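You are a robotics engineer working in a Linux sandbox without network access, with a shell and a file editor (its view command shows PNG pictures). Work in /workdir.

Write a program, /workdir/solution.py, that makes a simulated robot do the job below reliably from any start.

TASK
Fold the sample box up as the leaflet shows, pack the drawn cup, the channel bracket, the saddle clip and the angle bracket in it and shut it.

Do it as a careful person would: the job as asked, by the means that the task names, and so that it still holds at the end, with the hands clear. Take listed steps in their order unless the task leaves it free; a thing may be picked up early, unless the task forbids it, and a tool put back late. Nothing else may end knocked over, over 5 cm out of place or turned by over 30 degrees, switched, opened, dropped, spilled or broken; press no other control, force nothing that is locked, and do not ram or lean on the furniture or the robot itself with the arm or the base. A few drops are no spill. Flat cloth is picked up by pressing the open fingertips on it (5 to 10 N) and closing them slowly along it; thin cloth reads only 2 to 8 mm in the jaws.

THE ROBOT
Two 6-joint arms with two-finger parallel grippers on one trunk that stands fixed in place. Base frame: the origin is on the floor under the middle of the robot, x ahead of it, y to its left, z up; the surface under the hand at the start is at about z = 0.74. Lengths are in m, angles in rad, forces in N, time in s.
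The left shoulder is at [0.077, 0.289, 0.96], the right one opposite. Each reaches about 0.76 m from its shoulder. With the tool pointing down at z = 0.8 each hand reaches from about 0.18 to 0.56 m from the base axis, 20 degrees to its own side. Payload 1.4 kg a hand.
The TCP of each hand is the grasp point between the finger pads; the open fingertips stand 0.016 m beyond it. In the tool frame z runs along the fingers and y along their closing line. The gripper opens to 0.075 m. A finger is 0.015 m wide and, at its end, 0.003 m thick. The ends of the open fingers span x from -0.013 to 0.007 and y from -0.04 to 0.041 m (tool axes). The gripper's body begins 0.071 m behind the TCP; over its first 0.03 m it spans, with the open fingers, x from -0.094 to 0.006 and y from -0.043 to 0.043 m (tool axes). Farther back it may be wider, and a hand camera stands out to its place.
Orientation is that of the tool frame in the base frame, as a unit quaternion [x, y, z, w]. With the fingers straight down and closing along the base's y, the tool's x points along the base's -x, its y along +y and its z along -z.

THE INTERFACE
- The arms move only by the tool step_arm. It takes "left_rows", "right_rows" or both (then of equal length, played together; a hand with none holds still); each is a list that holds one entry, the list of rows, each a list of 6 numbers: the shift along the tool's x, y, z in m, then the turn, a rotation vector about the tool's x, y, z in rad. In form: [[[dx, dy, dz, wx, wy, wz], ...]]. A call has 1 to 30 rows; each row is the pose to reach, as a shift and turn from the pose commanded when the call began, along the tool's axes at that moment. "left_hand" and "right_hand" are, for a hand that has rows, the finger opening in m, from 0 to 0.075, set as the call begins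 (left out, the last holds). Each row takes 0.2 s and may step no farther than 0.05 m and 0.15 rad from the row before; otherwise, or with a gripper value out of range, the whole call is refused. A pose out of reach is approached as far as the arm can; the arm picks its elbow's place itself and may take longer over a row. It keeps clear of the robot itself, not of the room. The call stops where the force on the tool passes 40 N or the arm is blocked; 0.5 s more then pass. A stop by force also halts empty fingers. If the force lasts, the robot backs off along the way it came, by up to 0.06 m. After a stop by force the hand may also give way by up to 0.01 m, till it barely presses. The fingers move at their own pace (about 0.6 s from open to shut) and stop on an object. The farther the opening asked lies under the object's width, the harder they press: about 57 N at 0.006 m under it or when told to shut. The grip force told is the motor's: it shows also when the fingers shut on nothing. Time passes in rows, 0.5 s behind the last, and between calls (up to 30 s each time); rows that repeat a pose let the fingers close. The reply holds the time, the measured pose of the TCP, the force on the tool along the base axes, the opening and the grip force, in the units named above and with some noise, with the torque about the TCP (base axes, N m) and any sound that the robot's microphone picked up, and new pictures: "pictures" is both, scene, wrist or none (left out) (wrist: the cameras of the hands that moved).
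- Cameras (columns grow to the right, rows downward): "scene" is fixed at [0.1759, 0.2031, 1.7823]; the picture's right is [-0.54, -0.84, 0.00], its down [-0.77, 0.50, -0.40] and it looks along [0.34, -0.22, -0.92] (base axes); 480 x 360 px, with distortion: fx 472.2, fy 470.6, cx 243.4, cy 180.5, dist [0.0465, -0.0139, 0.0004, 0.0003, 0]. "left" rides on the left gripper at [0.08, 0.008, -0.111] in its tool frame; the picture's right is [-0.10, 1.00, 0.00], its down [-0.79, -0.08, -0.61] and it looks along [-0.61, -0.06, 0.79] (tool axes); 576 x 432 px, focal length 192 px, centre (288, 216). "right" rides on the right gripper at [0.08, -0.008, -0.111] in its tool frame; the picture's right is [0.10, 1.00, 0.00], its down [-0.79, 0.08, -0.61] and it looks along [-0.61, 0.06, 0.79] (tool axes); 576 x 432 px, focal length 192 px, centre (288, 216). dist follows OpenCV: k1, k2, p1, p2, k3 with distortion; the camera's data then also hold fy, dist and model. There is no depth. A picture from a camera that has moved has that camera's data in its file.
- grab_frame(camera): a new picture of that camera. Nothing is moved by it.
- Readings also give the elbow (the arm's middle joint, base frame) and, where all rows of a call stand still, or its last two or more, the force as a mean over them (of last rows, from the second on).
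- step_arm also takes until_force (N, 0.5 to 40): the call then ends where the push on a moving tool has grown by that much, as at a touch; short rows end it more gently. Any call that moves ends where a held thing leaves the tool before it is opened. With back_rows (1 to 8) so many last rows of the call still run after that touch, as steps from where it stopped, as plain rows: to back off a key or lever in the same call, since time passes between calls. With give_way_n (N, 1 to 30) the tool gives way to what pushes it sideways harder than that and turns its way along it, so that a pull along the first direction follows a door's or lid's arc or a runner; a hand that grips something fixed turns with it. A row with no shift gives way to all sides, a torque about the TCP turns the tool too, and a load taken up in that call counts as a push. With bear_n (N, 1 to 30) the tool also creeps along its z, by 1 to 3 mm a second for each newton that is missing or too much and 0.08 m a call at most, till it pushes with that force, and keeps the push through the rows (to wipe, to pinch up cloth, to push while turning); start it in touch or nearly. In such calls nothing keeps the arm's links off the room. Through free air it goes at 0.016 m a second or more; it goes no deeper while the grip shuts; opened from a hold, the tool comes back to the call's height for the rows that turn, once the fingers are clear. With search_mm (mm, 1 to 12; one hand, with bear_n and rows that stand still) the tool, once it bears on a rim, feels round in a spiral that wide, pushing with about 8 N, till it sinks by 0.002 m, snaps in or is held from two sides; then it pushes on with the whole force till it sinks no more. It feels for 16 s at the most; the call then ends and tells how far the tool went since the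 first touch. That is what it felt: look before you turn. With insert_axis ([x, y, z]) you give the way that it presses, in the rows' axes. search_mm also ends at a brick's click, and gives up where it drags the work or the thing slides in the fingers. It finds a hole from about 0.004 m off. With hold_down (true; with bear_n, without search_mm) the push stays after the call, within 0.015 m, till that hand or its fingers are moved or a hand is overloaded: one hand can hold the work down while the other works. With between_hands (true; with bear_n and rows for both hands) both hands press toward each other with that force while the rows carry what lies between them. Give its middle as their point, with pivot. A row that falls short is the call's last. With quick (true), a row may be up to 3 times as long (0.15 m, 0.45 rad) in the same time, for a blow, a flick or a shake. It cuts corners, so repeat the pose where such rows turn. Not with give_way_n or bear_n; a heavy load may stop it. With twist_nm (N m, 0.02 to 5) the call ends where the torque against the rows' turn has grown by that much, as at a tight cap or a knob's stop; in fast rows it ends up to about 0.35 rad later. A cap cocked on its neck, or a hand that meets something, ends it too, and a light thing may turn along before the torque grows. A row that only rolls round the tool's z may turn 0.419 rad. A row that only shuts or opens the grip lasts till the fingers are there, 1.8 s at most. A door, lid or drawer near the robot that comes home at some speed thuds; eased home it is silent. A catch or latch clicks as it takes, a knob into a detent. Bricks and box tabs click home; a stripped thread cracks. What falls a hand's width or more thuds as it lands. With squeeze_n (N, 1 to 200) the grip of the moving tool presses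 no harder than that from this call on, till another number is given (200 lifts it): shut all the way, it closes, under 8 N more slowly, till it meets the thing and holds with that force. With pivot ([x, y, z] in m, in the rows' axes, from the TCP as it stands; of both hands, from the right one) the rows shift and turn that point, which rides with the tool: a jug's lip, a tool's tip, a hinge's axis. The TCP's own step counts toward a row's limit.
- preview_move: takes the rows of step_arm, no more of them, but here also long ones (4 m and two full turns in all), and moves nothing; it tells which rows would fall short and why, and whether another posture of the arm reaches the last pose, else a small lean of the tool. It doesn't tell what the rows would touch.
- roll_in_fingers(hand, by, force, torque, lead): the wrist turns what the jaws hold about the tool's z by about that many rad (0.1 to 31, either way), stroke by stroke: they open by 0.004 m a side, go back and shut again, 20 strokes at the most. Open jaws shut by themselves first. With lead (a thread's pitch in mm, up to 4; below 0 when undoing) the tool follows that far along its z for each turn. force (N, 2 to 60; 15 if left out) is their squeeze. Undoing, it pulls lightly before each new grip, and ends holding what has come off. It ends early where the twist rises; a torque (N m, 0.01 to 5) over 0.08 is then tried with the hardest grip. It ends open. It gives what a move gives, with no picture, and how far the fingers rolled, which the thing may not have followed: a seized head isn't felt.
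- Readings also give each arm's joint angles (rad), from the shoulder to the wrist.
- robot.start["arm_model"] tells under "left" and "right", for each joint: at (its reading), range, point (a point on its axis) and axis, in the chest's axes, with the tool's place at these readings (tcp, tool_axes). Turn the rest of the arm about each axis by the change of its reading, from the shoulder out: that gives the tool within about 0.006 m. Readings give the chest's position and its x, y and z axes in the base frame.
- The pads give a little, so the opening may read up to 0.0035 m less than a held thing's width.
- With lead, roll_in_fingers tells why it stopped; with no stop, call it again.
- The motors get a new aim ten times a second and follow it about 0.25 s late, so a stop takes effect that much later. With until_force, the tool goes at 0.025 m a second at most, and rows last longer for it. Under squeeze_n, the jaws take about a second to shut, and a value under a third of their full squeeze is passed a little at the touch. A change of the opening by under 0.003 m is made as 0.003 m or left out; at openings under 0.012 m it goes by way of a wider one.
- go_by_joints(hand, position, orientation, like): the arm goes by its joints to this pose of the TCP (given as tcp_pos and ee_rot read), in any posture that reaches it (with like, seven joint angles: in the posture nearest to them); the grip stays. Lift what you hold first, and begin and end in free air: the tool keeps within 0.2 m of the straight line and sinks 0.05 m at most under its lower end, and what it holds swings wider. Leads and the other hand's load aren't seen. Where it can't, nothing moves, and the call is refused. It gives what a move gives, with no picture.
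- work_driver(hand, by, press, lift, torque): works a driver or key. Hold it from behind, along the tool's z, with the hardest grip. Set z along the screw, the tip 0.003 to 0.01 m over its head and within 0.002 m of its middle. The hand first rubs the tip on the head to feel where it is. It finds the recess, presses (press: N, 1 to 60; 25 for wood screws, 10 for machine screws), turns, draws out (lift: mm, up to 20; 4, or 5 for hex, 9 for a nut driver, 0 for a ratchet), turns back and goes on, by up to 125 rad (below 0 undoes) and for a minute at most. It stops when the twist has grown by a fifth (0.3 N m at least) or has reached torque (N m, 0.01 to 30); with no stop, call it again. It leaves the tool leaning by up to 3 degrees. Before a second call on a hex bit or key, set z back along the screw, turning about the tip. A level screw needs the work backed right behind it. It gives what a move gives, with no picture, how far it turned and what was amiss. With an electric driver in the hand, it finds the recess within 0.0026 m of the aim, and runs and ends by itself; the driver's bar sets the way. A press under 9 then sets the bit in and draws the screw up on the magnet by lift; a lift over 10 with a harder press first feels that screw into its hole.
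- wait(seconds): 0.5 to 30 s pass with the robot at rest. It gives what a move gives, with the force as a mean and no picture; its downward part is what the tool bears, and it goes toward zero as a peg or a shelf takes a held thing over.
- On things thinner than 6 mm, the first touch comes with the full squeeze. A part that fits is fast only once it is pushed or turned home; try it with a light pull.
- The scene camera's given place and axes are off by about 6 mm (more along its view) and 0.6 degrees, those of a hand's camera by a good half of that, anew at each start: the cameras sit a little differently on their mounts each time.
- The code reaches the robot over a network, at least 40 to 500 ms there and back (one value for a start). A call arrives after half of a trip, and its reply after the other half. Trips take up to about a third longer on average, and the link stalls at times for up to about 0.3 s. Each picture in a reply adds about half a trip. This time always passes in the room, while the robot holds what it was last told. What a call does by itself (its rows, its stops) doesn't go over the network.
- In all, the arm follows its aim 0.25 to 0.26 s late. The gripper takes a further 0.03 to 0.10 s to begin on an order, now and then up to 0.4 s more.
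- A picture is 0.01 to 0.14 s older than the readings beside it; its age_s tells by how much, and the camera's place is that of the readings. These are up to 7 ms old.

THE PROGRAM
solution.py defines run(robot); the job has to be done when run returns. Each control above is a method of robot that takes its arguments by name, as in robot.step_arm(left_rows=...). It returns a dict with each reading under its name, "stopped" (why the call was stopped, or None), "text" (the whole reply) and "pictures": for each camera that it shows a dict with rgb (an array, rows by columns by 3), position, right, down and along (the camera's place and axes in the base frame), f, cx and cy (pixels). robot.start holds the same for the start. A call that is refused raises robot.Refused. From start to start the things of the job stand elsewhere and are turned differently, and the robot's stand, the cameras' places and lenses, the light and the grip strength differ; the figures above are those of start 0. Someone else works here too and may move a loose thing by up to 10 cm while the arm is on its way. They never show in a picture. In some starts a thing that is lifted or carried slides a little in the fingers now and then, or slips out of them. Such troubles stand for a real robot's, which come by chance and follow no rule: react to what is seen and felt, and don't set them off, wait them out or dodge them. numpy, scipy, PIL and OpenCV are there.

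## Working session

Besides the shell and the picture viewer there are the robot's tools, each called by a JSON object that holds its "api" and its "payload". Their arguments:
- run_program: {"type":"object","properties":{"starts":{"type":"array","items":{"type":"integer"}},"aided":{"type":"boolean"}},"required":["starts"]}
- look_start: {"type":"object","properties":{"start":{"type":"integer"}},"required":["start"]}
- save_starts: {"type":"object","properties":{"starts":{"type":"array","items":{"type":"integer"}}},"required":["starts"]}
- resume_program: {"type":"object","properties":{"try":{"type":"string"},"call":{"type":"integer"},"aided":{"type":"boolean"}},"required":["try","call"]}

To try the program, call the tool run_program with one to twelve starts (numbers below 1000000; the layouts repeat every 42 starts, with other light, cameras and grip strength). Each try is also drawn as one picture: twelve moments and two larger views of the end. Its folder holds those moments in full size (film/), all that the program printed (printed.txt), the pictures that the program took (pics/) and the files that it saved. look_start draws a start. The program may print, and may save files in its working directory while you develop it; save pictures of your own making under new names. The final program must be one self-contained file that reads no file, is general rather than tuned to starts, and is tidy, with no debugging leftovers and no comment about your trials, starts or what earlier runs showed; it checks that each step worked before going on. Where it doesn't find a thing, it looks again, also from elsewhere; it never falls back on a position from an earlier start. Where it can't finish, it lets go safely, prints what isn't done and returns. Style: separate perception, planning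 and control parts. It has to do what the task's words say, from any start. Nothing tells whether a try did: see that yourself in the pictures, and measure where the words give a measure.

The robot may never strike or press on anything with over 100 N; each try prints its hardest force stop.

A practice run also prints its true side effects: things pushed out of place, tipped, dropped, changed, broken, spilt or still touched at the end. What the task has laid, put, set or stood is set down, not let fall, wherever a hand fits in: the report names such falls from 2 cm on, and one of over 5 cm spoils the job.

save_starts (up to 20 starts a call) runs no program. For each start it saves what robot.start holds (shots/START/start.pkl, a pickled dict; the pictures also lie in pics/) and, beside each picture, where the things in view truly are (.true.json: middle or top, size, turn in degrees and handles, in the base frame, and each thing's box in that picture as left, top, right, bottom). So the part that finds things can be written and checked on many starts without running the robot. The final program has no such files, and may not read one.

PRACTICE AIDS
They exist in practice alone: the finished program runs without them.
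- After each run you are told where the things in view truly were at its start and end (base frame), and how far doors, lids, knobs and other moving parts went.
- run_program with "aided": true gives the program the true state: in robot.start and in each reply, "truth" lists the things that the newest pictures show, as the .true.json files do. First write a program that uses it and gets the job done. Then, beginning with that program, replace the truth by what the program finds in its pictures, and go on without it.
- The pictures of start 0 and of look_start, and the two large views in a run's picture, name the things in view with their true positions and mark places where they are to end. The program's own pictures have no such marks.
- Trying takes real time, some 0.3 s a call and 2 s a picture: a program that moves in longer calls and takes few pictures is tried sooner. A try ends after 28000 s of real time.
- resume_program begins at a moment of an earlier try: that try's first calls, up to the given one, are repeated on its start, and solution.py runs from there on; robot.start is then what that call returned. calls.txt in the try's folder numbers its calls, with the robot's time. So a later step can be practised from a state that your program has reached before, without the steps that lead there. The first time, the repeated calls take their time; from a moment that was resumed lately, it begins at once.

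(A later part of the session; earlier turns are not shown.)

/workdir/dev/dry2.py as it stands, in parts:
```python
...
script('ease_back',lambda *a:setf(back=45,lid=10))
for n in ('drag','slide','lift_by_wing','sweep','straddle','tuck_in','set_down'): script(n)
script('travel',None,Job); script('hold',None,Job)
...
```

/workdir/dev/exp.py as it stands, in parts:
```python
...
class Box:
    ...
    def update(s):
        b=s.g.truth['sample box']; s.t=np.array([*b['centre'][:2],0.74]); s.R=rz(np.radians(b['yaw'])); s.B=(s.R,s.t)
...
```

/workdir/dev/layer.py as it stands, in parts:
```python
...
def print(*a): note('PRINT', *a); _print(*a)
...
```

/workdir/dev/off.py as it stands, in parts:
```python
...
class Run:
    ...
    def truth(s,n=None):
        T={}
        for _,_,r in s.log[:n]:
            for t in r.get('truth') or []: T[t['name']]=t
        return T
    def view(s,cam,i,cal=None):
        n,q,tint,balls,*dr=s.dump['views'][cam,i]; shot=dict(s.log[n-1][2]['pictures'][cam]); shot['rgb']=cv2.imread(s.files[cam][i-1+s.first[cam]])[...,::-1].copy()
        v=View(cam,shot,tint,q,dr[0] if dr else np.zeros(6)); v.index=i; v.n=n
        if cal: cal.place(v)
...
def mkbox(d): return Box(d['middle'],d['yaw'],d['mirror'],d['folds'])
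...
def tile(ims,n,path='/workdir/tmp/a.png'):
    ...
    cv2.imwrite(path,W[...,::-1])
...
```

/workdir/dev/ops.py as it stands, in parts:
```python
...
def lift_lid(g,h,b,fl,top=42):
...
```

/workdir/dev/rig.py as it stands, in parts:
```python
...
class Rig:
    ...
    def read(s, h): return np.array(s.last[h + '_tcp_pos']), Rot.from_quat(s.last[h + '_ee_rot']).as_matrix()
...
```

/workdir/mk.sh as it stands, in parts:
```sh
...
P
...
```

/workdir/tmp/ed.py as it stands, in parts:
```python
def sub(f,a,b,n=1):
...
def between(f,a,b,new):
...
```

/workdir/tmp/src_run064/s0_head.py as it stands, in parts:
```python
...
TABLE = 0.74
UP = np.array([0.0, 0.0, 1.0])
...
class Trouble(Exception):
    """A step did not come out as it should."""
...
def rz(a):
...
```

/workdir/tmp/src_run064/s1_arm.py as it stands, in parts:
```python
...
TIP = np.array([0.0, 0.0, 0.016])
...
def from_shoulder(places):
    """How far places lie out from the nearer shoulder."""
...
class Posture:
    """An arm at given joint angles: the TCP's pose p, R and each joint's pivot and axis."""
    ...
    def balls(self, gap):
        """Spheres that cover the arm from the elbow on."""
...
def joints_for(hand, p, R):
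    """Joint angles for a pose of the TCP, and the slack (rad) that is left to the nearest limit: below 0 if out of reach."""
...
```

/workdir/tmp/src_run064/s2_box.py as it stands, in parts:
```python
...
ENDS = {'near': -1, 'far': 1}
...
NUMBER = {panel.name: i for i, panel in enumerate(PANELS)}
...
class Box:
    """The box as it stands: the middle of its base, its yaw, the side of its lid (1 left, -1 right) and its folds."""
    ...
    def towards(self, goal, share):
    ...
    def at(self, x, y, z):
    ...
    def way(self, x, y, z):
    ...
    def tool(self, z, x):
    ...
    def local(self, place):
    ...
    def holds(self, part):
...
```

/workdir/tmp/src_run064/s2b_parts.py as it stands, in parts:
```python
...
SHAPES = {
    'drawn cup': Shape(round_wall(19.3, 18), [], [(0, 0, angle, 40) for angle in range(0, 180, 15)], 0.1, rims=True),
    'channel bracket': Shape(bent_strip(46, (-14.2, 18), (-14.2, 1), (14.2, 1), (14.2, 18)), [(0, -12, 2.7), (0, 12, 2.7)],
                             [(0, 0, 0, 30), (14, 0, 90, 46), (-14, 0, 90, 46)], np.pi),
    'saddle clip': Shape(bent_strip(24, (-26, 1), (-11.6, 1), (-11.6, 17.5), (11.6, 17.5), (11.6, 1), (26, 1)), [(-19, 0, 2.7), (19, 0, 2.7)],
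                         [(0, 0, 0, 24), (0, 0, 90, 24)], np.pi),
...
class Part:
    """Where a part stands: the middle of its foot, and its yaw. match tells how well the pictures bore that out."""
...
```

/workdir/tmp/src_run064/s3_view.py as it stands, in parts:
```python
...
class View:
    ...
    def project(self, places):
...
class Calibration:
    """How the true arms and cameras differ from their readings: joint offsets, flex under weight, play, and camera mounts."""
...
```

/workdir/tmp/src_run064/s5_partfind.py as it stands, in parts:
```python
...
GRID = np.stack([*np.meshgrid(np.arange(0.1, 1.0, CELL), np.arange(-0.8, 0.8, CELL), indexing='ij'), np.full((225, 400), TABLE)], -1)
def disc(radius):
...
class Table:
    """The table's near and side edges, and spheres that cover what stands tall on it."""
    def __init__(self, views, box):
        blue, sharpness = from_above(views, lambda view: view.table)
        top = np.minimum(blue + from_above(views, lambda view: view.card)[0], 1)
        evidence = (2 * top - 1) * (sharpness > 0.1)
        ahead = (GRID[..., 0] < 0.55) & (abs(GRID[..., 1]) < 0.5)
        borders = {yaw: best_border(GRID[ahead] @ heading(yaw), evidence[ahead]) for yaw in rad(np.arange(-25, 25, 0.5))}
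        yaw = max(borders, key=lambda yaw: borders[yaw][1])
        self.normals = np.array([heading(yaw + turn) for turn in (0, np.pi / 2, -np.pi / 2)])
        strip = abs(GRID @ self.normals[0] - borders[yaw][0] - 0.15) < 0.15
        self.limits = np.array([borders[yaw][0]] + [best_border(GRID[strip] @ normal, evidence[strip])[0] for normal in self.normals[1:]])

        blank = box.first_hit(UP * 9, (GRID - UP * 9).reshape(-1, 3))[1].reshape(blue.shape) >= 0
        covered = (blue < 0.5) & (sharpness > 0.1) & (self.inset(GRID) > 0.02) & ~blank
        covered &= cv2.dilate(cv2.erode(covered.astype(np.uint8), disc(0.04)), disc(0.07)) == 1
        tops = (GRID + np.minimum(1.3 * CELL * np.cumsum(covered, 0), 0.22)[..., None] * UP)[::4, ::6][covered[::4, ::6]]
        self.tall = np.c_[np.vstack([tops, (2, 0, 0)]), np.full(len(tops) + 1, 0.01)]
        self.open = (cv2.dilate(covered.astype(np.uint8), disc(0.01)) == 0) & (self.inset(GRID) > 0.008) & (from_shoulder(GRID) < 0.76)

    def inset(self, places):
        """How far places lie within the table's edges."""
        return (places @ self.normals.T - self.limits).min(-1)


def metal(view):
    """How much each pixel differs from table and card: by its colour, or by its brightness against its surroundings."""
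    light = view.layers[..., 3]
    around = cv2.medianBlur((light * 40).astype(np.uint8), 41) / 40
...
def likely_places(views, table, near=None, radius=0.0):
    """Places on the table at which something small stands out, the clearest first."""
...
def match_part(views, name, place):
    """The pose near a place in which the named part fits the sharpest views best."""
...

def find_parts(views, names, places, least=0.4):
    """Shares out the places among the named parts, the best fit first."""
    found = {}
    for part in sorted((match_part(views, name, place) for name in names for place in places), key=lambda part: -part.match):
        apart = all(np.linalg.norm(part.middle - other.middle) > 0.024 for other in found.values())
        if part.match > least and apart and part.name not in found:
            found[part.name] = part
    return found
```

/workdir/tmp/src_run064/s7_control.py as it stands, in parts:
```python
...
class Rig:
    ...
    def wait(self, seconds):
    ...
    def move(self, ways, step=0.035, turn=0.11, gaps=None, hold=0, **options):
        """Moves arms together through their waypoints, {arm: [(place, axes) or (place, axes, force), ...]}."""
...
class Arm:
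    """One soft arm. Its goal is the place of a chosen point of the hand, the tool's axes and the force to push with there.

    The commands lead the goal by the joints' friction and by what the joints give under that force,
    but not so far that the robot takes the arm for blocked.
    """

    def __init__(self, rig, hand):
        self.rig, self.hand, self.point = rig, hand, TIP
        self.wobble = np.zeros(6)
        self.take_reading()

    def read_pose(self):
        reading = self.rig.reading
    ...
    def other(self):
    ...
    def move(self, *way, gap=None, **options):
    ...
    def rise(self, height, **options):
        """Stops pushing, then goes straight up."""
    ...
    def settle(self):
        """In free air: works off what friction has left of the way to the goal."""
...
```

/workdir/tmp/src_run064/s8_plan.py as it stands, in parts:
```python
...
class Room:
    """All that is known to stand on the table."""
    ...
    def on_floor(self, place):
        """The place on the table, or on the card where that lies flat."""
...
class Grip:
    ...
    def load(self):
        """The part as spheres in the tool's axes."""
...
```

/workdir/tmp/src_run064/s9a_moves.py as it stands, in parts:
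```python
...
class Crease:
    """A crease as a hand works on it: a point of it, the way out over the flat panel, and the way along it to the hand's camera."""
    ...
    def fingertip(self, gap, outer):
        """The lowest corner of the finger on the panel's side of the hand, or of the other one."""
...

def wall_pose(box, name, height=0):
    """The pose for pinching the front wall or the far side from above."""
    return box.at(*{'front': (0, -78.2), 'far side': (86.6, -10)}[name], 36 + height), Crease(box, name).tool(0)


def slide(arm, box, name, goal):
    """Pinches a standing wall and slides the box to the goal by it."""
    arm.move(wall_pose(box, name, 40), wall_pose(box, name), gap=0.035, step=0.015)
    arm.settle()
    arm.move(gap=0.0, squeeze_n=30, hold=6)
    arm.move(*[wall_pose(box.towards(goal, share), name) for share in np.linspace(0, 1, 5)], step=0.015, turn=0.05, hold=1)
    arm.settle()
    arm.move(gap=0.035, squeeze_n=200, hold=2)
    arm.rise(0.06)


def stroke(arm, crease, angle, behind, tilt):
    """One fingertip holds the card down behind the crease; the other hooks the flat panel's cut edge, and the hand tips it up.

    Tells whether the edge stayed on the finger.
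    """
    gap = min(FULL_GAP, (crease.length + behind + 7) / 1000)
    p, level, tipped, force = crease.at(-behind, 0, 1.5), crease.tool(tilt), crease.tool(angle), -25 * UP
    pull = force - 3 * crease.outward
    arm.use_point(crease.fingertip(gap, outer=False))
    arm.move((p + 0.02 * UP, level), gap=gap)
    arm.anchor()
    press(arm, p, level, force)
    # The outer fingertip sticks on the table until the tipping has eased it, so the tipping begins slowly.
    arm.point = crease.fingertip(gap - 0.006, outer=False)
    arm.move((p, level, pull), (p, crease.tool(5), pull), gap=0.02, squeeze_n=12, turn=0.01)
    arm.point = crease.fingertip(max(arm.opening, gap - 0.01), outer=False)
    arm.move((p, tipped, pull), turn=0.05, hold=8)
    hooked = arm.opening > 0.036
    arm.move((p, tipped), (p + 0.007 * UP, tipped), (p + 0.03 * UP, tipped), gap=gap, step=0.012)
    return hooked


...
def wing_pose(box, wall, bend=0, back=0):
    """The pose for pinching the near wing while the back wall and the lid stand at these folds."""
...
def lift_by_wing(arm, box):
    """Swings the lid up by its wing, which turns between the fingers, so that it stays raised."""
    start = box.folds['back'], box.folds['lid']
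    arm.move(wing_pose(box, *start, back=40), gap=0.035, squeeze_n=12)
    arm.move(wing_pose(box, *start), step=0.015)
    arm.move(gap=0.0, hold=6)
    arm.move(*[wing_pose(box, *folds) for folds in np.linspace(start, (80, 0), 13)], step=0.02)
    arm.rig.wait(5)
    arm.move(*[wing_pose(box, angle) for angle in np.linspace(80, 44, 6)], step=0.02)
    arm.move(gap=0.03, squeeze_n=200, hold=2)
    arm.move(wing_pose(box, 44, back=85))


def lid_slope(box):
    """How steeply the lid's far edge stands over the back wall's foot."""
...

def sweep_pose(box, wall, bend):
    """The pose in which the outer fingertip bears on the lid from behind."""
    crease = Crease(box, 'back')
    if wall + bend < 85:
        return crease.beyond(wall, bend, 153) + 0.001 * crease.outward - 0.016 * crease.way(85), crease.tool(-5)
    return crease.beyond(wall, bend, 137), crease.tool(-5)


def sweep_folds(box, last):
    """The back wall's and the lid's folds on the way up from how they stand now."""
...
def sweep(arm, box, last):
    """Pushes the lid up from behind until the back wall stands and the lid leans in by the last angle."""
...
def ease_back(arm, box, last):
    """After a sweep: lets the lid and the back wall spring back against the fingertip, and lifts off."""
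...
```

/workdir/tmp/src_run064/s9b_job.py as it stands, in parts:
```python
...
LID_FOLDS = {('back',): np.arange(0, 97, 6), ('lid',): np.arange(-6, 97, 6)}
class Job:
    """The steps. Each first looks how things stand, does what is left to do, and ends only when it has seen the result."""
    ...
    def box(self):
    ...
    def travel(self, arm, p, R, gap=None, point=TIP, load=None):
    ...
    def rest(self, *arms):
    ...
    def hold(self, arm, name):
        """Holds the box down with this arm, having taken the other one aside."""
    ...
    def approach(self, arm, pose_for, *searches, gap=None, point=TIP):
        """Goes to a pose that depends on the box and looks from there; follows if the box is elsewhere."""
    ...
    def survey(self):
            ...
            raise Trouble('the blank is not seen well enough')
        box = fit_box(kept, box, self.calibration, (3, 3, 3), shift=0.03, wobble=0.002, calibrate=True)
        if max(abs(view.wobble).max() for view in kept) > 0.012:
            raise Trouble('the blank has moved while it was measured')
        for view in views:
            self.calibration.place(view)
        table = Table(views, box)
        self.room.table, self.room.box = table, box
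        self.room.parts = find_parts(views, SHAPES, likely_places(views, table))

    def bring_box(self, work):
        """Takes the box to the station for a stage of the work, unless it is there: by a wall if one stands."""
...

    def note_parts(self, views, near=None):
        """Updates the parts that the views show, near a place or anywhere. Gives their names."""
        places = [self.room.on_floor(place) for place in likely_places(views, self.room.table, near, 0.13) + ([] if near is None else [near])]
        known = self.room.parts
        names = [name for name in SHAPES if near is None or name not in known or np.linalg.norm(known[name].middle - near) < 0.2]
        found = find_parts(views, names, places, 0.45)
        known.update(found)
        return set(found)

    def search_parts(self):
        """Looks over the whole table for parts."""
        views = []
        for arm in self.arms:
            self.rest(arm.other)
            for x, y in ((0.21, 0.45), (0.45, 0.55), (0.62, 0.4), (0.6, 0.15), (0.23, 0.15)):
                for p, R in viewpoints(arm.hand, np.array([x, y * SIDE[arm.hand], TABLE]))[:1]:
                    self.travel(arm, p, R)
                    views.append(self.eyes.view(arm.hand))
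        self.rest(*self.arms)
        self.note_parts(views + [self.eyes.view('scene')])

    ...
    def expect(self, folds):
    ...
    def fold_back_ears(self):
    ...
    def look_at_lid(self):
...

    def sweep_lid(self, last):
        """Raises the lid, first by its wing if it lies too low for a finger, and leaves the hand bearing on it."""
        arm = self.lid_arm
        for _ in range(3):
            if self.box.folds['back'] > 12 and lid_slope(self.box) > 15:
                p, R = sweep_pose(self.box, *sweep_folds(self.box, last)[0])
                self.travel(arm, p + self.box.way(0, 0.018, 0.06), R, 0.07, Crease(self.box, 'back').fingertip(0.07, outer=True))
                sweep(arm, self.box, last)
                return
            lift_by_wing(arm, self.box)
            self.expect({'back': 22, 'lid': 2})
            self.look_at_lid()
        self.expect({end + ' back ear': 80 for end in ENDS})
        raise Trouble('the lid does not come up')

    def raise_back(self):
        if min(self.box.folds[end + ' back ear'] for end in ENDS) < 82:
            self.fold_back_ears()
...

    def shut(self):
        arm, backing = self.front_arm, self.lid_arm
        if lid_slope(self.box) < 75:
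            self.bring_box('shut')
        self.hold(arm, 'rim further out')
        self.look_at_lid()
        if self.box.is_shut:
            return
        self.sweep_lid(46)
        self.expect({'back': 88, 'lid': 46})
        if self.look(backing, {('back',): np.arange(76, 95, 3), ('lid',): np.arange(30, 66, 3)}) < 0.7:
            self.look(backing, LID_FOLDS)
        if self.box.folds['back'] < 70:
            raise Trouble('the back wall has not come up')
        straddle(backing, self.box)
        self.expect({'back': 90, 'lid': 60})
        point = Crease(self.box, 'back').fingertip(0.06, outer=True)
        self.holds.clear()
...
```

```bash
cd /workdir && cat > tmp/p23.py <<'P'
exec(open('/workdir/dev/off.py').read())
r=Run('064_start23'); cal=Calibration(); cal.values=r.dump['cal'].copy()
t=Table.__new__(Table); t.__dict__.update({k:v for k,v in r.dump['table'].items() if k!='__class__'})
ims=[]
for cam,i in (('left',11),('left',12),('left',14),('right',11),('left',24),('left',25)):
    v=r.view(cam,i,cal); im=v.rgb.copy()
    for p in likely_places([v],t)[:6]:
        x,y=v.project(p); cv2.circle(im,(int(x),int(y)),14,(255,0,0),1)
        print(cam,i,(p[:2]*1000).round(),'d%.2f'%np.linalg.norm(v.eye-p),' '.join(f"{n[:3]} {match_part([v],n,p).match:.2f}" for n in SHAPES))
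    ims.append(im)
tile(ims,3)
P
python3 tmp/p23.py
```

```text
left 11 [688. 332.] d0.34 dra 0.36 cha 0.32 sad 0.48 ang 0.59
left 11 [ 700. -124.] d0.56 dra 0.25 cha 0.34 sad 0.28 ang 0.45
left 11 [520. 348.] d0.22 dra 0.28 cha 0.34 sad 0.26 ang 0.67
left 11 [696. -24.] d0.49 dra 0.31 cha 0.35 sad 0.30 ang 0.41
left 11 [692.  84.] d0.41 dra 0.51 cha 0.42 sad 0.29 ang 0.40
left 11 [688. 152.] d0.38 dra 0.29 cha 0.29 sad 0.23 ang 0.36
left 12 [636. 620.] d0.46 dra 0.04 cha 0.06 sad 0.04 ang 0.08
left 12 [684. 328.] d0.32 dra 0.18 cha 0.20 sad 0.24 ang 0.35
left 12 [520. 348.] d0.23 dra 0.30 cha 0.26 sad 0.30 ang 0.86
left 12 [476. 628.] d0.42 dra 0.36 cha 0.21 sad 0.20 ang 0.40
left 12 [692.  76.] d0.37 dra 0.43 cha 0.40 sad 0.36 ang 0.46
left 12 [688. 216.] d0.32 dra 0.43 cha 0.41 sad 0.24 ang 0.47
left 14 [520. 344.] d0.23 dra 0.29 cha 0.29 sad 0.28 ang 0.83
left 14 [ 612. -180.] d0.52 dra 0.42 cha 0.61 sad 0.39 ang 0.55
left 14 [680. 336.] d0.34 dra 0.08 cha 0.20 sad 0.23 ang 0.33
left 14 [ 700. -132.] d0.53 dra 0.21 cha 0.33 sad 0.26 ang 0.40
left 14 [696. -28.] d0.45 dra 0.28 cha 0.30 sad 0.24 ang 0.37
left 14 [688. 216.] d0.34 dra 0.41 cha 0.25 sad 0.18 ang 0.36
right 11 [ 512. -376.] d0.27 dra 0.40 cha 0.35 sad 0.30 ang 0.57
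right 11 [ 620. -192.] d0.16 dra 0.26 cha 0.76 sad 0.59 ang 0.54
right 11 [ 800. -400.] d0.41 dra 0.17 cha 0.17 sad 0.16 ang 0.14
right 11 [696. -28.] d0.23 dra 0.25 cha 0.26 sad 0.33 ang 0.41
right 11 [ 700. -112.] d0.21 dra 0.53 cha 0.35 sad 0.25 ang 0.42
left 24 [460. 424.] d0.23 dra 0.38 cha 0.36 sad 0.78 ang 0.55
left 24 [688. 244.] d0.47 dra 0.23 cha 0.29 sad 0.32 ang 0.46
left 24 [508. 360.] d0.28 dra 0.38 cha 0.38 sad 0.27 ang 0.81
left 24 [748. 592.] d0.47 dra 0.07 cha 0.08 sad 0.08 ang 0.12
left 24 [520. 632.] d0.31 dra 0.18 cha 0.16 sad 0.15 ang 0.18
left 25 [464. 420.] d0.20 dra 0.32 cha 0.30 sad 0.90 ang 0.53
left 25 [728. 628.] d0.46 dra 0.14 cha 0.22 sad 0.13 ang 0.25
left 25 [516. 352.] d0.22 dra 0.33 cha 0.36 sad 0.32 ang 0.75
left 25 [692.  96.] d0.44 dra 0.53 cha 0.43 sad 0.39 ang 0.47
left 25 [692. 240.] d0.37 dra 0.31 cha 0.31 sad 0.24 ang 0.39
left 25 [688. 176.] d0.39 dra 0.33 cha 0.35 sad 0.27 ang 0.46
```

View /workdir/tmp/a.png

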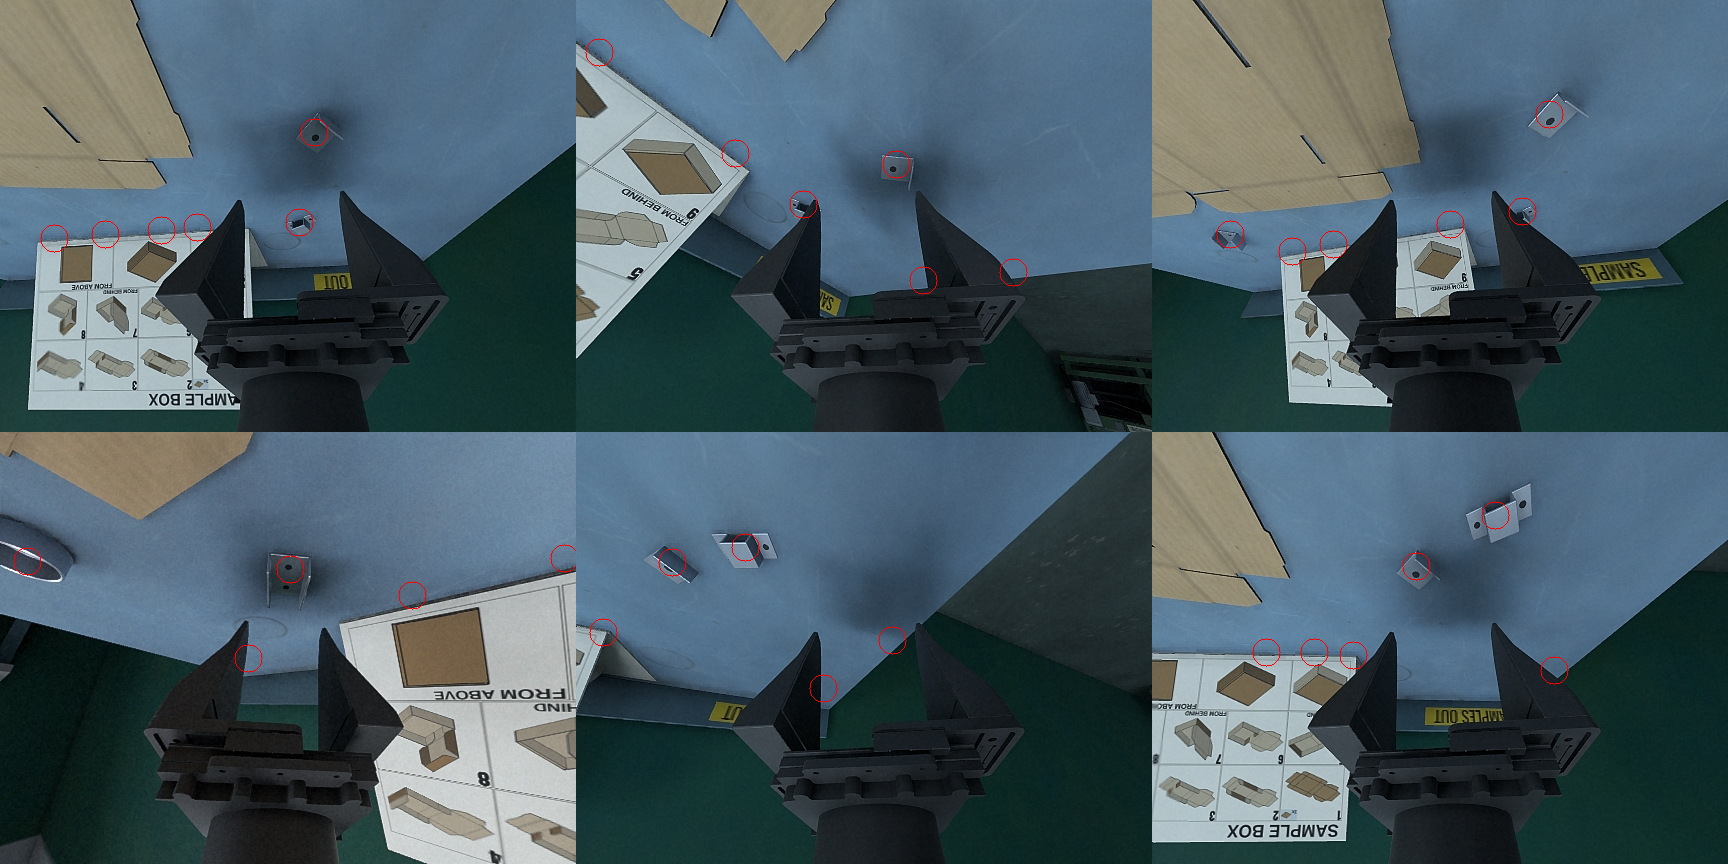

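```bash
cd /workdir && python3 - <<'P'
import glob,pickle
for f in sorted(glob.glob('/workdir/src/s*.py')): exec(open(f).read())
L=pickle.load(open('/workdir/tmp/layouts.pkl','rb')); out=[]
for s in range(42):
    l=L[s]; t=Table.__new__(Table); t.__dict__=l['table']
    cov=(~t.open)&(t.inset(GRID)>0.012)&(from_shoulder(GRID)<0.755)
    for n,(c,y) in l['parts'].items():
        d=np.linalg.norm(GRID[cov][:,:2]-c[:2],axis=1).min() if cov.any() else 9
        out.append((d,s,n,c[:2],t.inset(np.array([*c[:2],TABLE]))))
for o in sorted(out,key=lambda o:o[0])[:6]: print(o)
print()
for o in sorted(out,key=lambda o:o[4])[:4]: print(o)
P
cat tmp/ed.py; cat dev/reg.py | head -40
```

```text
(np.float64(0.015297058540778494), 21, 'angle bracket', [0.195, 0.457], np.float64(0.030970312993534616))
(np.float64(0.02209072203437428), 37, 'saddle clip', [0.282, 0.434], np.float64(0.0342019458978009))
(np.float64(0.023999999999999855), 37, 'angle bracket', [0.284, 0.32], np.float64(0.03719669479074389))
(np.float64(0.028017851452243673), 0, 'channel bracket', [0.3, -0.337], np.float64(0.0420728475775517))
(np.float64(0.028017851452244558), 18, 'drawn cup', [0.653, -0.024], np.float64(0.36918457261286375))
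(np.float64(0.030886890422961225), 15, 'drawn cup', [0.247, -0.015], np.float64(0.043308013493579656))

(np.float64(0.015297058540778494), 21, 'angle bracket', [0.195, 0.457], np.float64(0.030970312993534616))
(np.float64(0.02209072203437428), 37, 'saddle clip', [0.282, 0.434], np.float64(0.0342019458978009))
(np.float64(0.023999999999999855), 37, 'angle bracket', [0.284, 0.32], np.float64(0.03719669479074389))
(np.float64(0.028017851452243673), 0, 'channel bracket', [0.3, -0.337], np.float64(0.0420728475775517))
def sub(f,a,b,n=1):
    s=open(f).read(); assert s.count(a)>=1,(f,a); open(f,'w').write(s.replace(a,b) if n==0 else s.replace(a,b,n))
def between(f,a,b,new):
    s=open(f).read(); i=s.index(a); k=s.index(b,i+1); open(f,'w').write(s[:i]+new+s[k:])
W='/workdir/src/'; c=W+'s7_control.py'; m=W+'s9a_moves.py'; j=W+'s9b_job.py'; e=W+'s6_eyes.py'; p=W+'s8_plan.py'; v=W+'s3_view.py'; a=W+'s1_arm.py'; pf=W+'s5_partfind.py'; bf=W+'s4_boxfit.py'; bx=W+'s2_box.py'; pt=W+'s2b_parts.py'; h=W+'s0_head.py'
"""offline regression of Job.look's first view: python3 dev/reg.py key runs..."""
import sys
exec(open('/workdir/dev/off.py').read())
exec([l for l in open('/workdir/src/s9b_job.py') if l.startswith('FRONT_FOLDS')][0])
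def true_name(n, mirror):
    n = {'front': 'front wall', 'rim': 'wall top', 'inner': 'inner wall', 'back': 'back wall', 'flap': 'lid flap'}.get(n, n).replace('wing', 'lid wing')
    return 'sample box ' + n.replace('near', 'left' if mirror > 0 else 'right').replace('far', 'right' if mirror > 0 else 'left')
def cases(key, runs):
    for name in runs:
        r=Run(name); cal=Calibration(); cal.values[:]=r.dump['cal']; last=None
        for n,seen,before,searches,after in r.dump.get('looks',[]):
            loose=[x for s in searches for ns in s for x in ns]
            if not any(key in x for x in loose) or (key=='front' and 'front' not in loose): continue
            T=r.truth(n); true={x:T[true_name(x,before['mirror'])]['now'] for x in before['folds'] if true_name(x,before['mirror']) in T}
            sig=tuple(round(true[x]/3) for x in loose)+tuple(round(before['folds'][x]) for x in loose)
            if sig==last: continue
            last=sig
            yield name,seen[0],r.view(*seen[0],cal),cal,mkbox(before),searches,mkbox(after),true,loose
if __name__=='__main__':
    for name,tag,v,cal,before,searches,after,true,loose in cases(sys.argv[1],sys.argv[2:]):
        searches=[FRONT_FOLDS] if 'front' in loose else searches; t0=time.time(); b=track_box([v],before,cal,searches); sc=box_score([v],b); I=lambda f:'/'.join('%d'%round(f[x]) for x in loose)
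        tb=fit_box([v],b.changed(folds=true),cal,(5,3,3),shift=0.003,folds={x:0.5 for x in true},wobble=0.003)
        print(name[4:],tag[0][0]+str(tag[1]),'exp',I(before.folds),'was',I(after.folds),'now',I(b.folds),'true',I(true),'score %.0f true %.0f'%(sc,box_score([v],tb)),'%.1fs'%(time.time()-t0))
```

```bash
cd /workdir && grep -h "left the tool" runs/064_start*/notes.txt | cut -c1-140 | sed -E 's/^\[[0-9]+ t[0-9]+\]//' | sort | uniq -c; python3 - <<'P'
exec(open('/workdir/tmp/ed.py').read())
# strokes: rest by a wait, so that no call holds a long lead for 15 rows
sub(m,"""    arm.move((p, tipped, pull), turn=0.05, hold=8)
""","""    arm.move((p, tipped, pull), turn=0.05)
    arm.rig.wait(1.2)
""")
sub(c,"""    The commands lead the goal by the joints' friction and by what the joints give under that force,
    but not so far that the robot takes the arm for blocked.
""","""    The commands lead the goal by the joints' friction and, up to a limit, by what the joints give under that force.
""")
# wall pinch
between(m,"def slide(","def stroke(",'''def pinch_wall(arm, box, name, squeeze):
    arm.move(wall_pose(box, name, 40), wall_pose(box, name), gap=0.035, step=0.015)
    arm.settle()
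    arm.move(gap=0.0, squeeze_n=squeeze, hold=6)


def release_wall(arm):
    arm.move(arm.goal[:2], gap=0.035, squeeze_n=200, hold=2)
    arm.rise(0.06)


def slide(arm, box, name, goal):
    """Pinches a standing wall and slides the box to the goal by it."""
    pinch_wall(arm, box, name, 30)
    arm.move(*[wall_pose(box.towards(goal, share), name) for share in np.linspace(0, 1, 5)], step=0.015, turn=0.05, hold=1)
    arm.settle()
    release_wall(arm)


''')
between(j,"    def sweep_lid(","    def shut(",'''    def lift_lid(self):
        """Swings up a lid that lies too low for a finger to get behind it. The box would tip unless held by its front wall."""
        arm, holder = self.lid_arm, self.front_arm
        self.rest(arm)
        self.approach(holder, lambda box: wall_pose(box, 'front', 60), gap=0.035)
        pinch_wall(holder, self.box, 'front', 50)
        holder.move((*holder.goal[:2], -10 * UP))
        self.holds[holder.hand] = 'front wall'
        for lifts in itertools.count():
            self.look_at_lid()
            if is_raised(self.box):
                break
            if lifts == 3:
                self.expect({end + ' back ear': 80 for end in ENDS})
                raise Trouble('the lid does not come up')
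            lift_by_wing(arm, self.box)
            self.expect({'back': 25, 'lid': 0})
        release_wall(holder)
        self.holds.clear()

    def sweep_lid(self, last):
        """Raises the lid until it leans in by the last angle, and leaves the hand bearing on it."""
        arm = self.lid_arm
        if not is_raised(self.box):
            self.lift_lid()
        self.hold(self.front_arm, 'rim further out')
        self.look_at_lid()
        if not is_raised(self.box):
            raise Trouble('the lid has sunk back')
        p, R = sweep_pose(self.box, *sweep_folds(self.box, last)[0])
        self.travel(arm, p + self.box.way(0, 0.018, 0.06), R, 0.07, Crease(self.box, 'back').fingertip(0.07, outer=True))
        sweep(arm, self.box, last)

    def raise_back(self):
        if min(self.box.folds[end + ' back ear'] for end in ENDS) < 82:
            self.fold_back_ears()
        self.bring_box('shut')
        self.sweep_lid(20)
        self.rig.wait(6)
        ease_back(self.lid_arm, self.box, 20)
        self.expect({'back': 43, 'lid': 7})
        self.rest(self.lid_arm)
        self.approach(self.front_arm, lambda box: wall_pose(box, 'front', 60), LID_FOLDS)
        if self.box.folds['back'] < 20:
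            raise Trouble('the back wall does not stay raised')

''')
sub(j,"""        self.hold(arm, 'rim further out')
        self.look_at_lid()
        if self.box.is_shut:
            return
        self.sweep_lid(46)
""","""        else:
            self.look_at_lid()
            if self.box.is_shut:
                return
        self.sweep_lid(46)
""")
sub(m,"def sweep_pose(",'''def is_raised(box):
    """Whether a finger gets in behind the lid."""
    return box.folds['back'] > 12 and lid_slope(box) > 15


def sweep_pose(''')
# parts
sub(pf,"disc(0.01)) == 0)","disc(0.02)) == 0)")
sub(pf,"""        return (places @ self.normals.T - self.limits).min(-1)
""","""        return (places @ self.normals.T - self.limits).min(-1)

    def is_open(self, place):
        \"\"\"Whether a part could lie here.\"\"\"
        return self.open.flat[np.linalg.norm((GRID - place)[..., :2], axis=2).argmin()]
""")
s=open(pf).read(); i=s.index("def find_parts(")
open(pf,'w').write(s[:i]+'''def fit_parts(views, table, names, places):
    """Each of the named parts at each of the places, as well as it fits there."""
    fits = (match_part(views, name, place) for name in names for place in places)
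    return [part for part in fits if part.match > 0.3 and table.is_open(part.middle)]


def share_out(fits, known, least):
    """Gives each part a place of its own, the best fit first. One that is known to lie elsewhere must fit clearly better."""
    def merit(part):
        return part.match - 0.13 * (part.name in known and np.linalg.norm(part.middle - known[part.name].middle) > 0.03)

    found = {}
    for part in sorted(fits, key=merit, reverse=True):
        apart = all(np.linalg.norm(part.middle - other.middle) > 0.024 for other in found.values())
        if merit(part) > least and apart and part.name not in found:
            found[part.name] = part
    return found


''')
sub(j,"find_parts(views, SHAPES, likely_places(views, table))","share_out(fit_parts(views, table, SHAPES, likely_places(views, table)), {}, 0.4)")
between(j,"    def note_parts(","    def search_parts(",'''    def note_parts(self, views, near=None):
        """Updates the parts that any of the views shows, near a place or anywhere. Gives their names."""
        known, table, fits = self.room.parts, self.room.table, []
        names = [name for name in SHAPES if near is None or name not in known or np.linalg.norm(known[name].middle - near) < 0.2]
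        expected = [] if near is None else [known[name].middle for name in names if name in known]
        for view in views:
            places = likely_places([view], table, near, 0.13)[:6] + expected
            fits += fit_parts([view], table, names, [self.room.on_floor(place) for place in places])
        found = share_out(fits, known, 0.45)
        known.update(found)
        return set(found)

''')
P
grep -n "note_parts" src/s9b_job.py
```

```text
      2     > stopped in row 3 (right hand): the held thing left the tool; the commanded pose is now the measured one
190:    def note_parts(self, views, near=None):
212:        self.note_parts(views + [self.eyes.view('scene')])
223:                    if name in self.note_parts([self.eyes.view(arm.hand)], place):
251:            seen = name in self.note_parts([self.eyes.view(arm.hand)], part.middle)
292:        if name not in self.note_parts([self.eyes.view(arm.hand)], place.middle):
```

```bash
cd /workdir && cat > tmp/rp.py <<'P'
exec(open('/workdir/dev/off.py').read())
for f in sorted(glob.glob('/workdir/src/s9*.py')): exec(open(f).read())
for name in sys.argv[1:]:
    r=Run(name); cal=Calibration(); cal.values=r.dump['cal'].copy()
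    t=Table.__new__(Table); t.__dict__.update({k:v for k,v in r.dump['table'].items() if k!='__class__'})
    cov=((~t.open)&(t.inset(GRID)>0.012)&(from_shoulder(GRID)<0.755)&(GRID[...,0]>0.45)).astype(np.uint8); t.open=t.open&(cv2.dilate(cov,disc(0.011))==0)
    c,yaw,g=r.dump['gauge']; line=name
    st0=r.dump['states'][1][1]['room']['parts']
    for n,tags,near,box in r.dump['partlooks']:
        T=r.truth(n); true={k:g+rz(yaw)@((np.array(T[k]['centre'])-c)*[1,1,0]) for k in SHAPES if k in T}
        J=Job.__new__(Job); J.room=Room(); J.room.table=t; J.room.box=mkbox(box); J.room.parts={k:Part(k,p,0,0.6) for k,p in true.items()}
        if near is None: J.room.parts={}
        else:
            tgt=min(true,key=lambda k:np.linalg.norm((true[k]-near)[:2]))
            if np.linalg.norm((true[tgt]-near)[:2])>0.11: continue
            J.room.parts[tgt].middle=np.array(near)
        t0=time.process_time(); f=J.note_parts([r.view(*k,cal) for k in tags],near); dt=time.process_time()-t0
        e={k:np.linalg.norm((J.room.parts[k].middle-true[k])[:2])*1000 for k in f}
        bad=[f'{k[:3]}{J.room.parts[k].match:.2f}/{v:.0f}mm' for k,v in e.items() if v>12]
        if near is None: line+=f" SEARCH {dt:.0f}s "+' '.join(f'{k[:3]}{J.room.parts[k].match:.2f}/{v:.0f}' for k,v in e.items())+';'
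        else: line+=' '+(f'{J.room.parts[tgt].match:.2f}' if tgt in f else f'MISS-{tgt[:3]}-{tags[0][0][0]}{tags[0][1]}')+(f'{bad}' if bad else '')
    print(line,flush=True)
P
(timeout 560 python3 tmp/rp.py 064_start23 064_start18 064_start26 064_start16 064_start21 064_start41 > tmp/d1.txt 2>&1 &); timeout 560 python3 tmp/rp.py 064_start2 064_start13 064_start4 064_start7 064_start11 064_start31; sleep 25; cat tmp/d1.txt
```

```text
064_start2 MISS-ang-l11 0.58 0.73 0.77 0.63 0.71 0.82 0.85 0.69 0.80 0.81 0.87 0.81 0.85 0.85 0.92
064_start13 0.82 0.86 0.70 0.71 0.71 0.74 0.70 0.80 0.83 0.90 0.82 0.86 0.68 0.82
064_start4 0.79 0.87 0.72 0.84 0.79 0.83 0.74 0.82 0.81 0.86 0.79 0.86 0.79 0.90
064_start7 0.72 0.71 0.86 0.88 0.76 0.90 0.71 0.85 0.85 0.86 0.69 0.87 0.80 0.92
064_start11 0.87 0.88 0.68 0.82 0.82 0.90 0.80 0.76 0.79 0.91
064_start31 0.81 0.77 0.89 0.89 0.73 0.67 0.71 0.82 0.87 0.88 0.80 0.87 0.83 0.91
064_start23 0.48 MISS-sad-l12 0.54 0.76 0.79 0.57['sad0.57/12mm'] 0.73 0.72 SEARCH 17s dra0.85/13 cha0.91/2 sad0.90/9 ang0.81/18; SEARCH 16s dra0.84/15 cha0.92/1 sad0.90/8 ang0.83/5; SEARCH 15s dra0.84/16 cha0.92/2 sad0.90/8 ang0.81/18; 0.73['ang0.72/13mm'] 0.72 0.81 0.85 0.86 0.81['ang0.85/14mm'] 0.86 0.81 0.89
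064_start18 0.54 0.81 0.88 0.63 0.80 0.73 0.78 0.66 0.83 0.79 0.82 0.75 0.86 0.81 0.91
064_start26 0.85 0.91 0.92 0.88 0.82 0.75 0.72 0.83 0.68 0.84 0.85 0.87 0.78 0.85 0.91 0.89
```

```bash
cd /workdir && cat tmp/d1.txt | tail -3; sed -i "s/'sweep','straddle'/'pinch_wall','sweep','straddle'/" dev/dry2.py; (timeout 300 python3 dev/dry2.py 10 21 13 > tmp/d2.txt 2>&1 &); timeout 300 python3 dev/dry2.py 10 31 6; sleep 5; cat tmp/d2.txt; sh mk.sh 8 064_start31 7
```

```text
064_start18 0.54 0.81 0.88 0.63 0.80 0.73 0.78 0.66 0.83 0.79 0.82 0.75 0.86 0.81 0.91
064_start26 0.85 0.91 0.92 0.88 0.82 0.75 0.72 0.83 0.68 0.84 0.85 0.87 0.78 0.85 0.91 0.89
064_start16 0.60 0.73 0.83 0.76 0.66 0.66 0.64 0.57['cha0.57/13mm'] 0.63 0.74 0.85 0.82 0.83 0.77 0.86 0.87 0.91
31 edge 0.20 t1097 calls 528 looks 69 cpu 69 sadl0 char0 drar0 drar0 char0 sadl14 angl0
     wall::travel room -0.003; flap::travel room -0.003; wall::lift_by_wing arms -0.013; lid::tuck_in arms 0.024
6 edge 0.30 t1103 calls 534 looks 70 cpu 47 sadl0 drar0 angl0 char40 drar0 char0 sadl0 angl0
     wall::travel room -0.003; flap::travel room -0.003; wall::lift_by_wing arms -0.013; lid::tuck_in arms 0.024
21 edge 0.15 t1091 calls 520 looks 68 cpu 73 char0 drar0 drar0 char0 sadl14 angl0
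     parts::travel trunk 0.009; wall::travel room -0.003; flap::travel room -0.003; flap::stroke tall 0.007; wall::lift_by_wing arms -0.011; parts::take trunk -0.003; lid::tuck_in arms 0.024
13 edge 0.28 t1117 calls 535 looks 70 cpu 45 sadl0 drar0 char24 drar0 char0 sadl0 angl0
     wall::travel room -0.003; flap::travel room -0.003; wall::lift_by_wing arms -0.013; lid::tuck_in arms 0.024
resume 064_start31 call 622
```

```bash
cd /workdir && cat > tmp/fl.py <<'P'
import glob,pickle,sys
for f in sorted(glob.glob('/workdir/src/s*.py')): exec(open(f).read())
np.set_printoptions(precision=0,suppress=True,linewidth=190)
F={n:0 for n in NUMBER}; F.update({'front':90,'rim':85,'inner':95,'flap':66,'near wing':98,'far wing':98}); F.update({e+s:90 for e in ENDS for s in (' side',' front ear',' back ear')})
def hand(h,p,R,point,gap):
    q,sl=joints_for(h,p-R@point,R); return Posture(h,q).balls(gap),sl
for bx in (0.35,0.385,0.41):
  box=Box((bx,-0.02),0,1,F)
  for x,lean in ((0,0),(45,0),(45,-0.2),(45,-0.35),(25,-0.3),(0,-0.3),(55,-0.1)):
    p,R=box.at(x,-78.2,36),box.tool((lean,0,-1),(-1,0,0)); B,sl=hand('right',p,R,TIP,0.01)
    out=[]
    for a in (50,60,70,80):
        A=hand('left',*wing_pose(box,a),TIP,0.004)[0]; D=np.linalg.norm(A[:,None,:3]-B[None,:,:3],axis=2)-A[:,None,3]-B[None,:,3]; i,j=np.unravel_index(D.argmin(),D.shape); out.append(f'{D.min()*1000:.0f}')
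    print(bx,x,lean,f'slack {sl:.2f}',out,box.local(A[i,:3]),box.local(B[j,:3]))
P
python3 tmp/fl.py
```

```text
0.35 0 0 slack 0.79 ['41', '23', '11', '-8'] [-49. -62. 328.] [   0. -105.  347.]
0.35 45 0 slack 0.68 ['75', '58', '36', '17'] [-49. -62. 328.] [  14. -118.  366.]
0.35 45 -0.2 slack 0.39 ['80', '65', '43', '20'] [-48. -25. 197.] [-17. -78. 184.]
0.35 45 -0.35 slack 0.16 ['80', '66', '51', '29'] [-49. -62. 328.] [  18. -138.  355.]
0.35 25 -0.3 slack 0.32 ['76', '60', '40', '17'] [-48. -25. 197.] [-23. -78. 189.]
0.35 0 -0.3 slack 0.41 ['75', '59', '37', '11'] [-48. -25. 197.] [-48. -78. 189.]
0.35 55 -0.1 slack 0.51 ['84', '66', '43', '20'] [-48. -25. 197.] [-21. -78. 177.]
0.385 0 0 slack 0.71 ['41', '22', '9', '-13'] [-46. -60. 328.] [  -5. -105.  343.]
0.385 45 0 slack 0.58 ['74', '54', '30', '8'] [-46. -60. 328.] [   7. -118.  357.]
0.385 45 -0.2 slack 0.24 ['82', '66', '40', '16'] [-46. -60. 328.] [  13. -128.  345.]
0.385 45 -0.35 slack -0.19 ['82', '64', '38', '11'] [-42. -65. 282.] [  -4. -143.  293.]
0.385 25 -0.3 slack 0.16 ['78', '62', '37', '13'] [-46. -60. 328.] [ -15. -139.  354.]
0.385 0 -0.3 slack 0.28 ['77', '54', '31', '6'] [-46. -60. 328.] [  -1. -124.  352.]
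0.385 55 -0.1 slack 0.38 ['86', '64', '39', '15'] [-46. -60. 328.] [   3. -130.  359.]
0.41 0 0 slack 0.64 ['42', '22', '8', '-16'] [-44. -58. 329.] [  -8. -105.  339.]
0.41 45 0 slack 0.47 ['74', '52', '27', '2'] [-44. -58. 329.] [   1. -119.  349.]
0.41 45 -0.2 slack 0.04 ['83', '59', '33', '7'] [-42. -61. 305.] [   3. -130.  317.]
0.41 45 -0.35 slack -0.25 ['87', '62', '35', '10'] [-40. -63. 282.] [   8. -135.  286.]
0.41 25 -0.3 slack -0.05 ['80', '56', '29', '6'] [-42. -61. 305.] [   4. -128.  307.]
0.41 0 -0.3 slack 0.16 ['75', '50', '27', '0'] [-44. -58. 329.] [ -10. -126.  337.]
0.41 55 -0.1 slack 0.16 ['85', '60', '35', '8'] [-44. -58. 329.] [  -6. -131.  340.]
```

```bash
cd /workdir && for s in 4 11 7; do n=$(grep lift_by_wing runs/064_start$s/notes.txt | head -1 | sed -E 's/^\[([0-9]+).*/\1/'); h=l; [ $s = 11 ] && h=r; python3 tmp/lg.py 064_start$s $h $((n+3)) $((n+8)) bw lid; done
```

```text
708 s7 G -78,210,30 at -80,211,26 F 0,0,0 ft 0,0,2 g3 | 0,0
709 s13 G -78,76,133 at -90,113,149 F 0,0,0 ft -4,7,0 g3 | 52,1
710 w0 G -78,76,133 at -89,107,144 F 0,0,0 ft -3,5,1 g3 | 57,0
711 s6 G -78,154,111 at -85,149,110 F 0,0,0 ft 2,-2,0 g3 | 40,7
712 s3 G -78,154,111 at -80,154,110 F 0,0,0 ft 2,-2,0 g30 | 18,-2
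713 s3 G -78,141,195 at -79,142,194 F 0,0,0 ft -1,2,-2 g30 | 18,-2
629 s7 G -78,210,29 at -81,210,27 F 0,0,0 ft -1,1,2 g2 | 0,0
630 s13 G -78,76,133 at -82,95,140 F 0,0,0 ft -5,8,-2 g3 | 0,4
631 w0 G -78,76,133 at -83,94,138 F 0,0,0 ft -3,4,0 g2 | 0,3
632 s6 G -78,154,111 at -81,144,108 F 0,0,0 ft 2,-4,0 g3 | 0,8
633 s3 G -78,154,111 at -79,149,109 F 0,0,0 ft 3,-2,0 g30 | 0,-1
634 s3 G -78,141,195 at -80,139,194 F 0,0,0 ft 0,0,-1 g30 | 0,-1
731 s7 G -78,210,29 at -80,211,28 F 0,0,0 ft -1,0,3 g3 | 0,0
732 s13 G -78,76,133 at -82,97,140 F 0,0,0 ft -4,8,0 g3 | 0,5
733 w0 G -78,76,133 at -83,96,139 F 0,0,0 ft -3,4,-1 g3 | 0,5
734 s6 G -78,154,111 at -81,146,108 F 0,0,0 ft 2,-3,-1 g3 | 0,8
735 s3 G -78,154,111 at -82,147,108 F 0,0,0 ft 0,0,0 g30 | 21,-1
736 s3 G -78,141,195 at -81,140,194 F 0,0,0 ft -1,1,-2 g30 | 21,-1
```

```bash
cd /workdir && python3 - <<'P'
exec(open('/workdir/tmp/ed.py').read())
between(m,"def wall_pose(","def pinch_wall(",'''def wall_pose(box, name, height=0, along=0):
    """The pose for pinching the front wall or the far side from above."""
    return box.at(*{'front': (along, -78.2), 'far side': (86.6, along - 10)}[name], 36 + height), Crease(box, name).tool(0)


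''')
sub(m,"""def pinch_wall(arm, box, name, squeeze):
    arm.move(wall_pose(box, name, 40), wall_pose(box, name), gap=0.035, step=0.015)""","""def pinch_wall(arm, box, name, squeeze, along=0):
    arm.move(wall_pose(box, name, 40, along), wall_pose(box, name, 0, along), gap=0.035, step=0.015)""")
sub(j,"""        self.approach(holder, lambda box: wall_pose(box, 'front', 60), gap=0.035)
        pinch_wall(holder, self.box, 'front', 50)
        holder.move((*holder.goal[:2], -10 * UP))""","""        self.approach(holder, lambda box: wall_pose(box, 'front', 60, along=30), gap=0.035)
        pinch_wall(holder, self.box, 'front', 50, along=30)
        holder.move((*holder.goal[:2], -14 * UP))""")
sub(m,"np.linspace(start, (80, 0), 13)","np.linspace(start, (76, 0), 13)")
sub(m,"np.linspace(80, 44, 6)","np.linspace(76, 44, 6)")
P
sh mk.sh 8 064_start31 7
```

```text
resume 064_start31 call 622
```

{"api": "resume_program", "payload": {"try": "064_start31", "call": 622, "aided": true}}

```text
start 31: the program ran to its end; ended at 1366 s after 78 calls; force stops 0; side effects: none; picture: runs/065_start31/film.png
truly, at the start (base frame, m): sample box middle [0.466, 0.073, 0.741], turned 13.0 degrees; drawn cup middle [0.4, -0.329, 0.749], turned 19.0 degrees; sample box inside top [0.466, 0.074, 0.743], turned 13.0 degrees; channel bracket middle [0.284, -0.233, 0.749], turned -25.0 degrees; saddle clip middle [0.249, 0.302, 0.749], turned 111.0 degrees; angle bracket middle [0.465, 0.457, 0.749], turned -88.0 degrees; sample box left back ear middle [0.333, 0.151, 0.741], turned to 0.0 degrees (shut 90.0, open 0.0); sample box left front ear middle [0.382, -0.058, 0.741], turned to -0.0 degrees (shut 90.0, open 0.0); sample box left lid wing middle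 [0.319, 0.256, 0.741], turned to 0.0 degrees (shut 90.0, open 0.0); sample box left side middle [0.357, 0.047, 0.741], turned to 0.0 degrees (shut 90.0, open 0.0); sample box back wall middle [0.442, 0.177, 0.741], turned to -0.0 degrees (shut 90.0, open 0.0); sample box lid middle [0.418, 0.276, 0.741], turned to 0.0 degrees (shut 90.0, open 0.0); sample box front wall middle [0.491, -0.032, 0.741], turned to -0.0 degrees (shut 90.0, open 0.0); sample box wall top middle [0.497, -0.06, 0.741], turned to -0.0 degrees (shut 90.0, open 0.0); sample box inner wall middle [0.504, -0.088, 0.741], turned to -0.0 degrees (shut 90.0, open 0.0); sample box lid flap middle [0.396, 0.371, 0.741], turned to 0.0 degrees (shut 90.0, open 0.0)
truly, at the end (base frame, m): sample box middle [0.382, -0.012, 0.741], turned 1.0 degrees; drawn cup middle [0.407, -0.41, 0.749], turned 19.0 degrees; sample box inside top [0.382, -0.01, 0.743], turned 1.0 degrees; channel bracket middle [0.307, -0.415, 0.749], turned -26.0 degrees; saddle clip middle [0.291, 0.447, 0.749], turned 112.0 degrees; angle bracket middle [0.465, 0.457, 0.749], turned -88.0 degrees; sample box wall top middle [0.383, -0.09, 0.792], turned to 94.2 degrees (shut 90.0, open 0.0); sample box front wall middle [0.383, -0.094, 0.767], turned to 89.5 degrees (shut 90.0, open 0.0); sample box inner wall middle [0.383, -0.087, 0.767], turned to 85.0 degrees (shut 90.0, open 0.0); sample box right side middle [0.469, -0.011, 0.767], turned to 89.7 degrees (shut 90.0, open 0.0); sample box left side middle [0.296, -0.013, 0.767], turned to 89.7 degrees (shut 90.0, open 0.0); sample box left back ear middle [0.323, 0.063, 0.767], turned to 94.4 degrees (shut 90.0, open 0.0); sample box right back ear middle [0.44, 0.066,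 0.767], turned to 92.4 degrees (shut 90.0, open 0.0); sample box back wall middle [0.381, 0.088, 0.759], turned to 43.1 degrees (shut 90.0, open 0.0); sample box lid flap middle [0.38, 0.2, 0.911], turned to 63.8 degrees (shut 90.0, open 0.0); sample box right lid wing middle [0.459, 0.146, 0.849], turned to 100.9 degrees (shut 90.0, open 0.0)
truly, parts that move: sample box left back ear turns from 90 (shut) to 0 (open) degrees: 0 at the start, -14.3 to 161.1 on the way, 94.4 at the end; sample box left front ear turns from 90 (shut) to 0 (open) degrees: -0 at the start, -14.3 to 151.2 on the way, 89.6 at the end; sample box left lid wing turns from 90 (shut) to 0 (open) degrees: 0 at the start, 0 to 167.1 on the way, 90.4 at the end; sample box left side turns from 90 (shut) to 0 (open) degrees: 0 at the start, 0 to 141.5 on the way, 89.7 at the end; sample box back wall turns from 90 (shut) to 0 (open) degrees: -0 at the start, -1 to 64.2 on the way, 43.1 at the end; sample box lid turns from 90 (shut) to 0 (open) degrees: 0 at the start, -7.7 to 17.5 on the way, 5.6 at the end; sample box front wall turns from 90 (shut) to 0 (open) degrees: -0 at the start, -0.2 to 91.8 on the way, 89.5 at the end; sample box wall top turns from 90 (shut) to 0 (open) degrees: -0 at the start, -0.2 to 98.4 on the way, 94.2 at the end
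```

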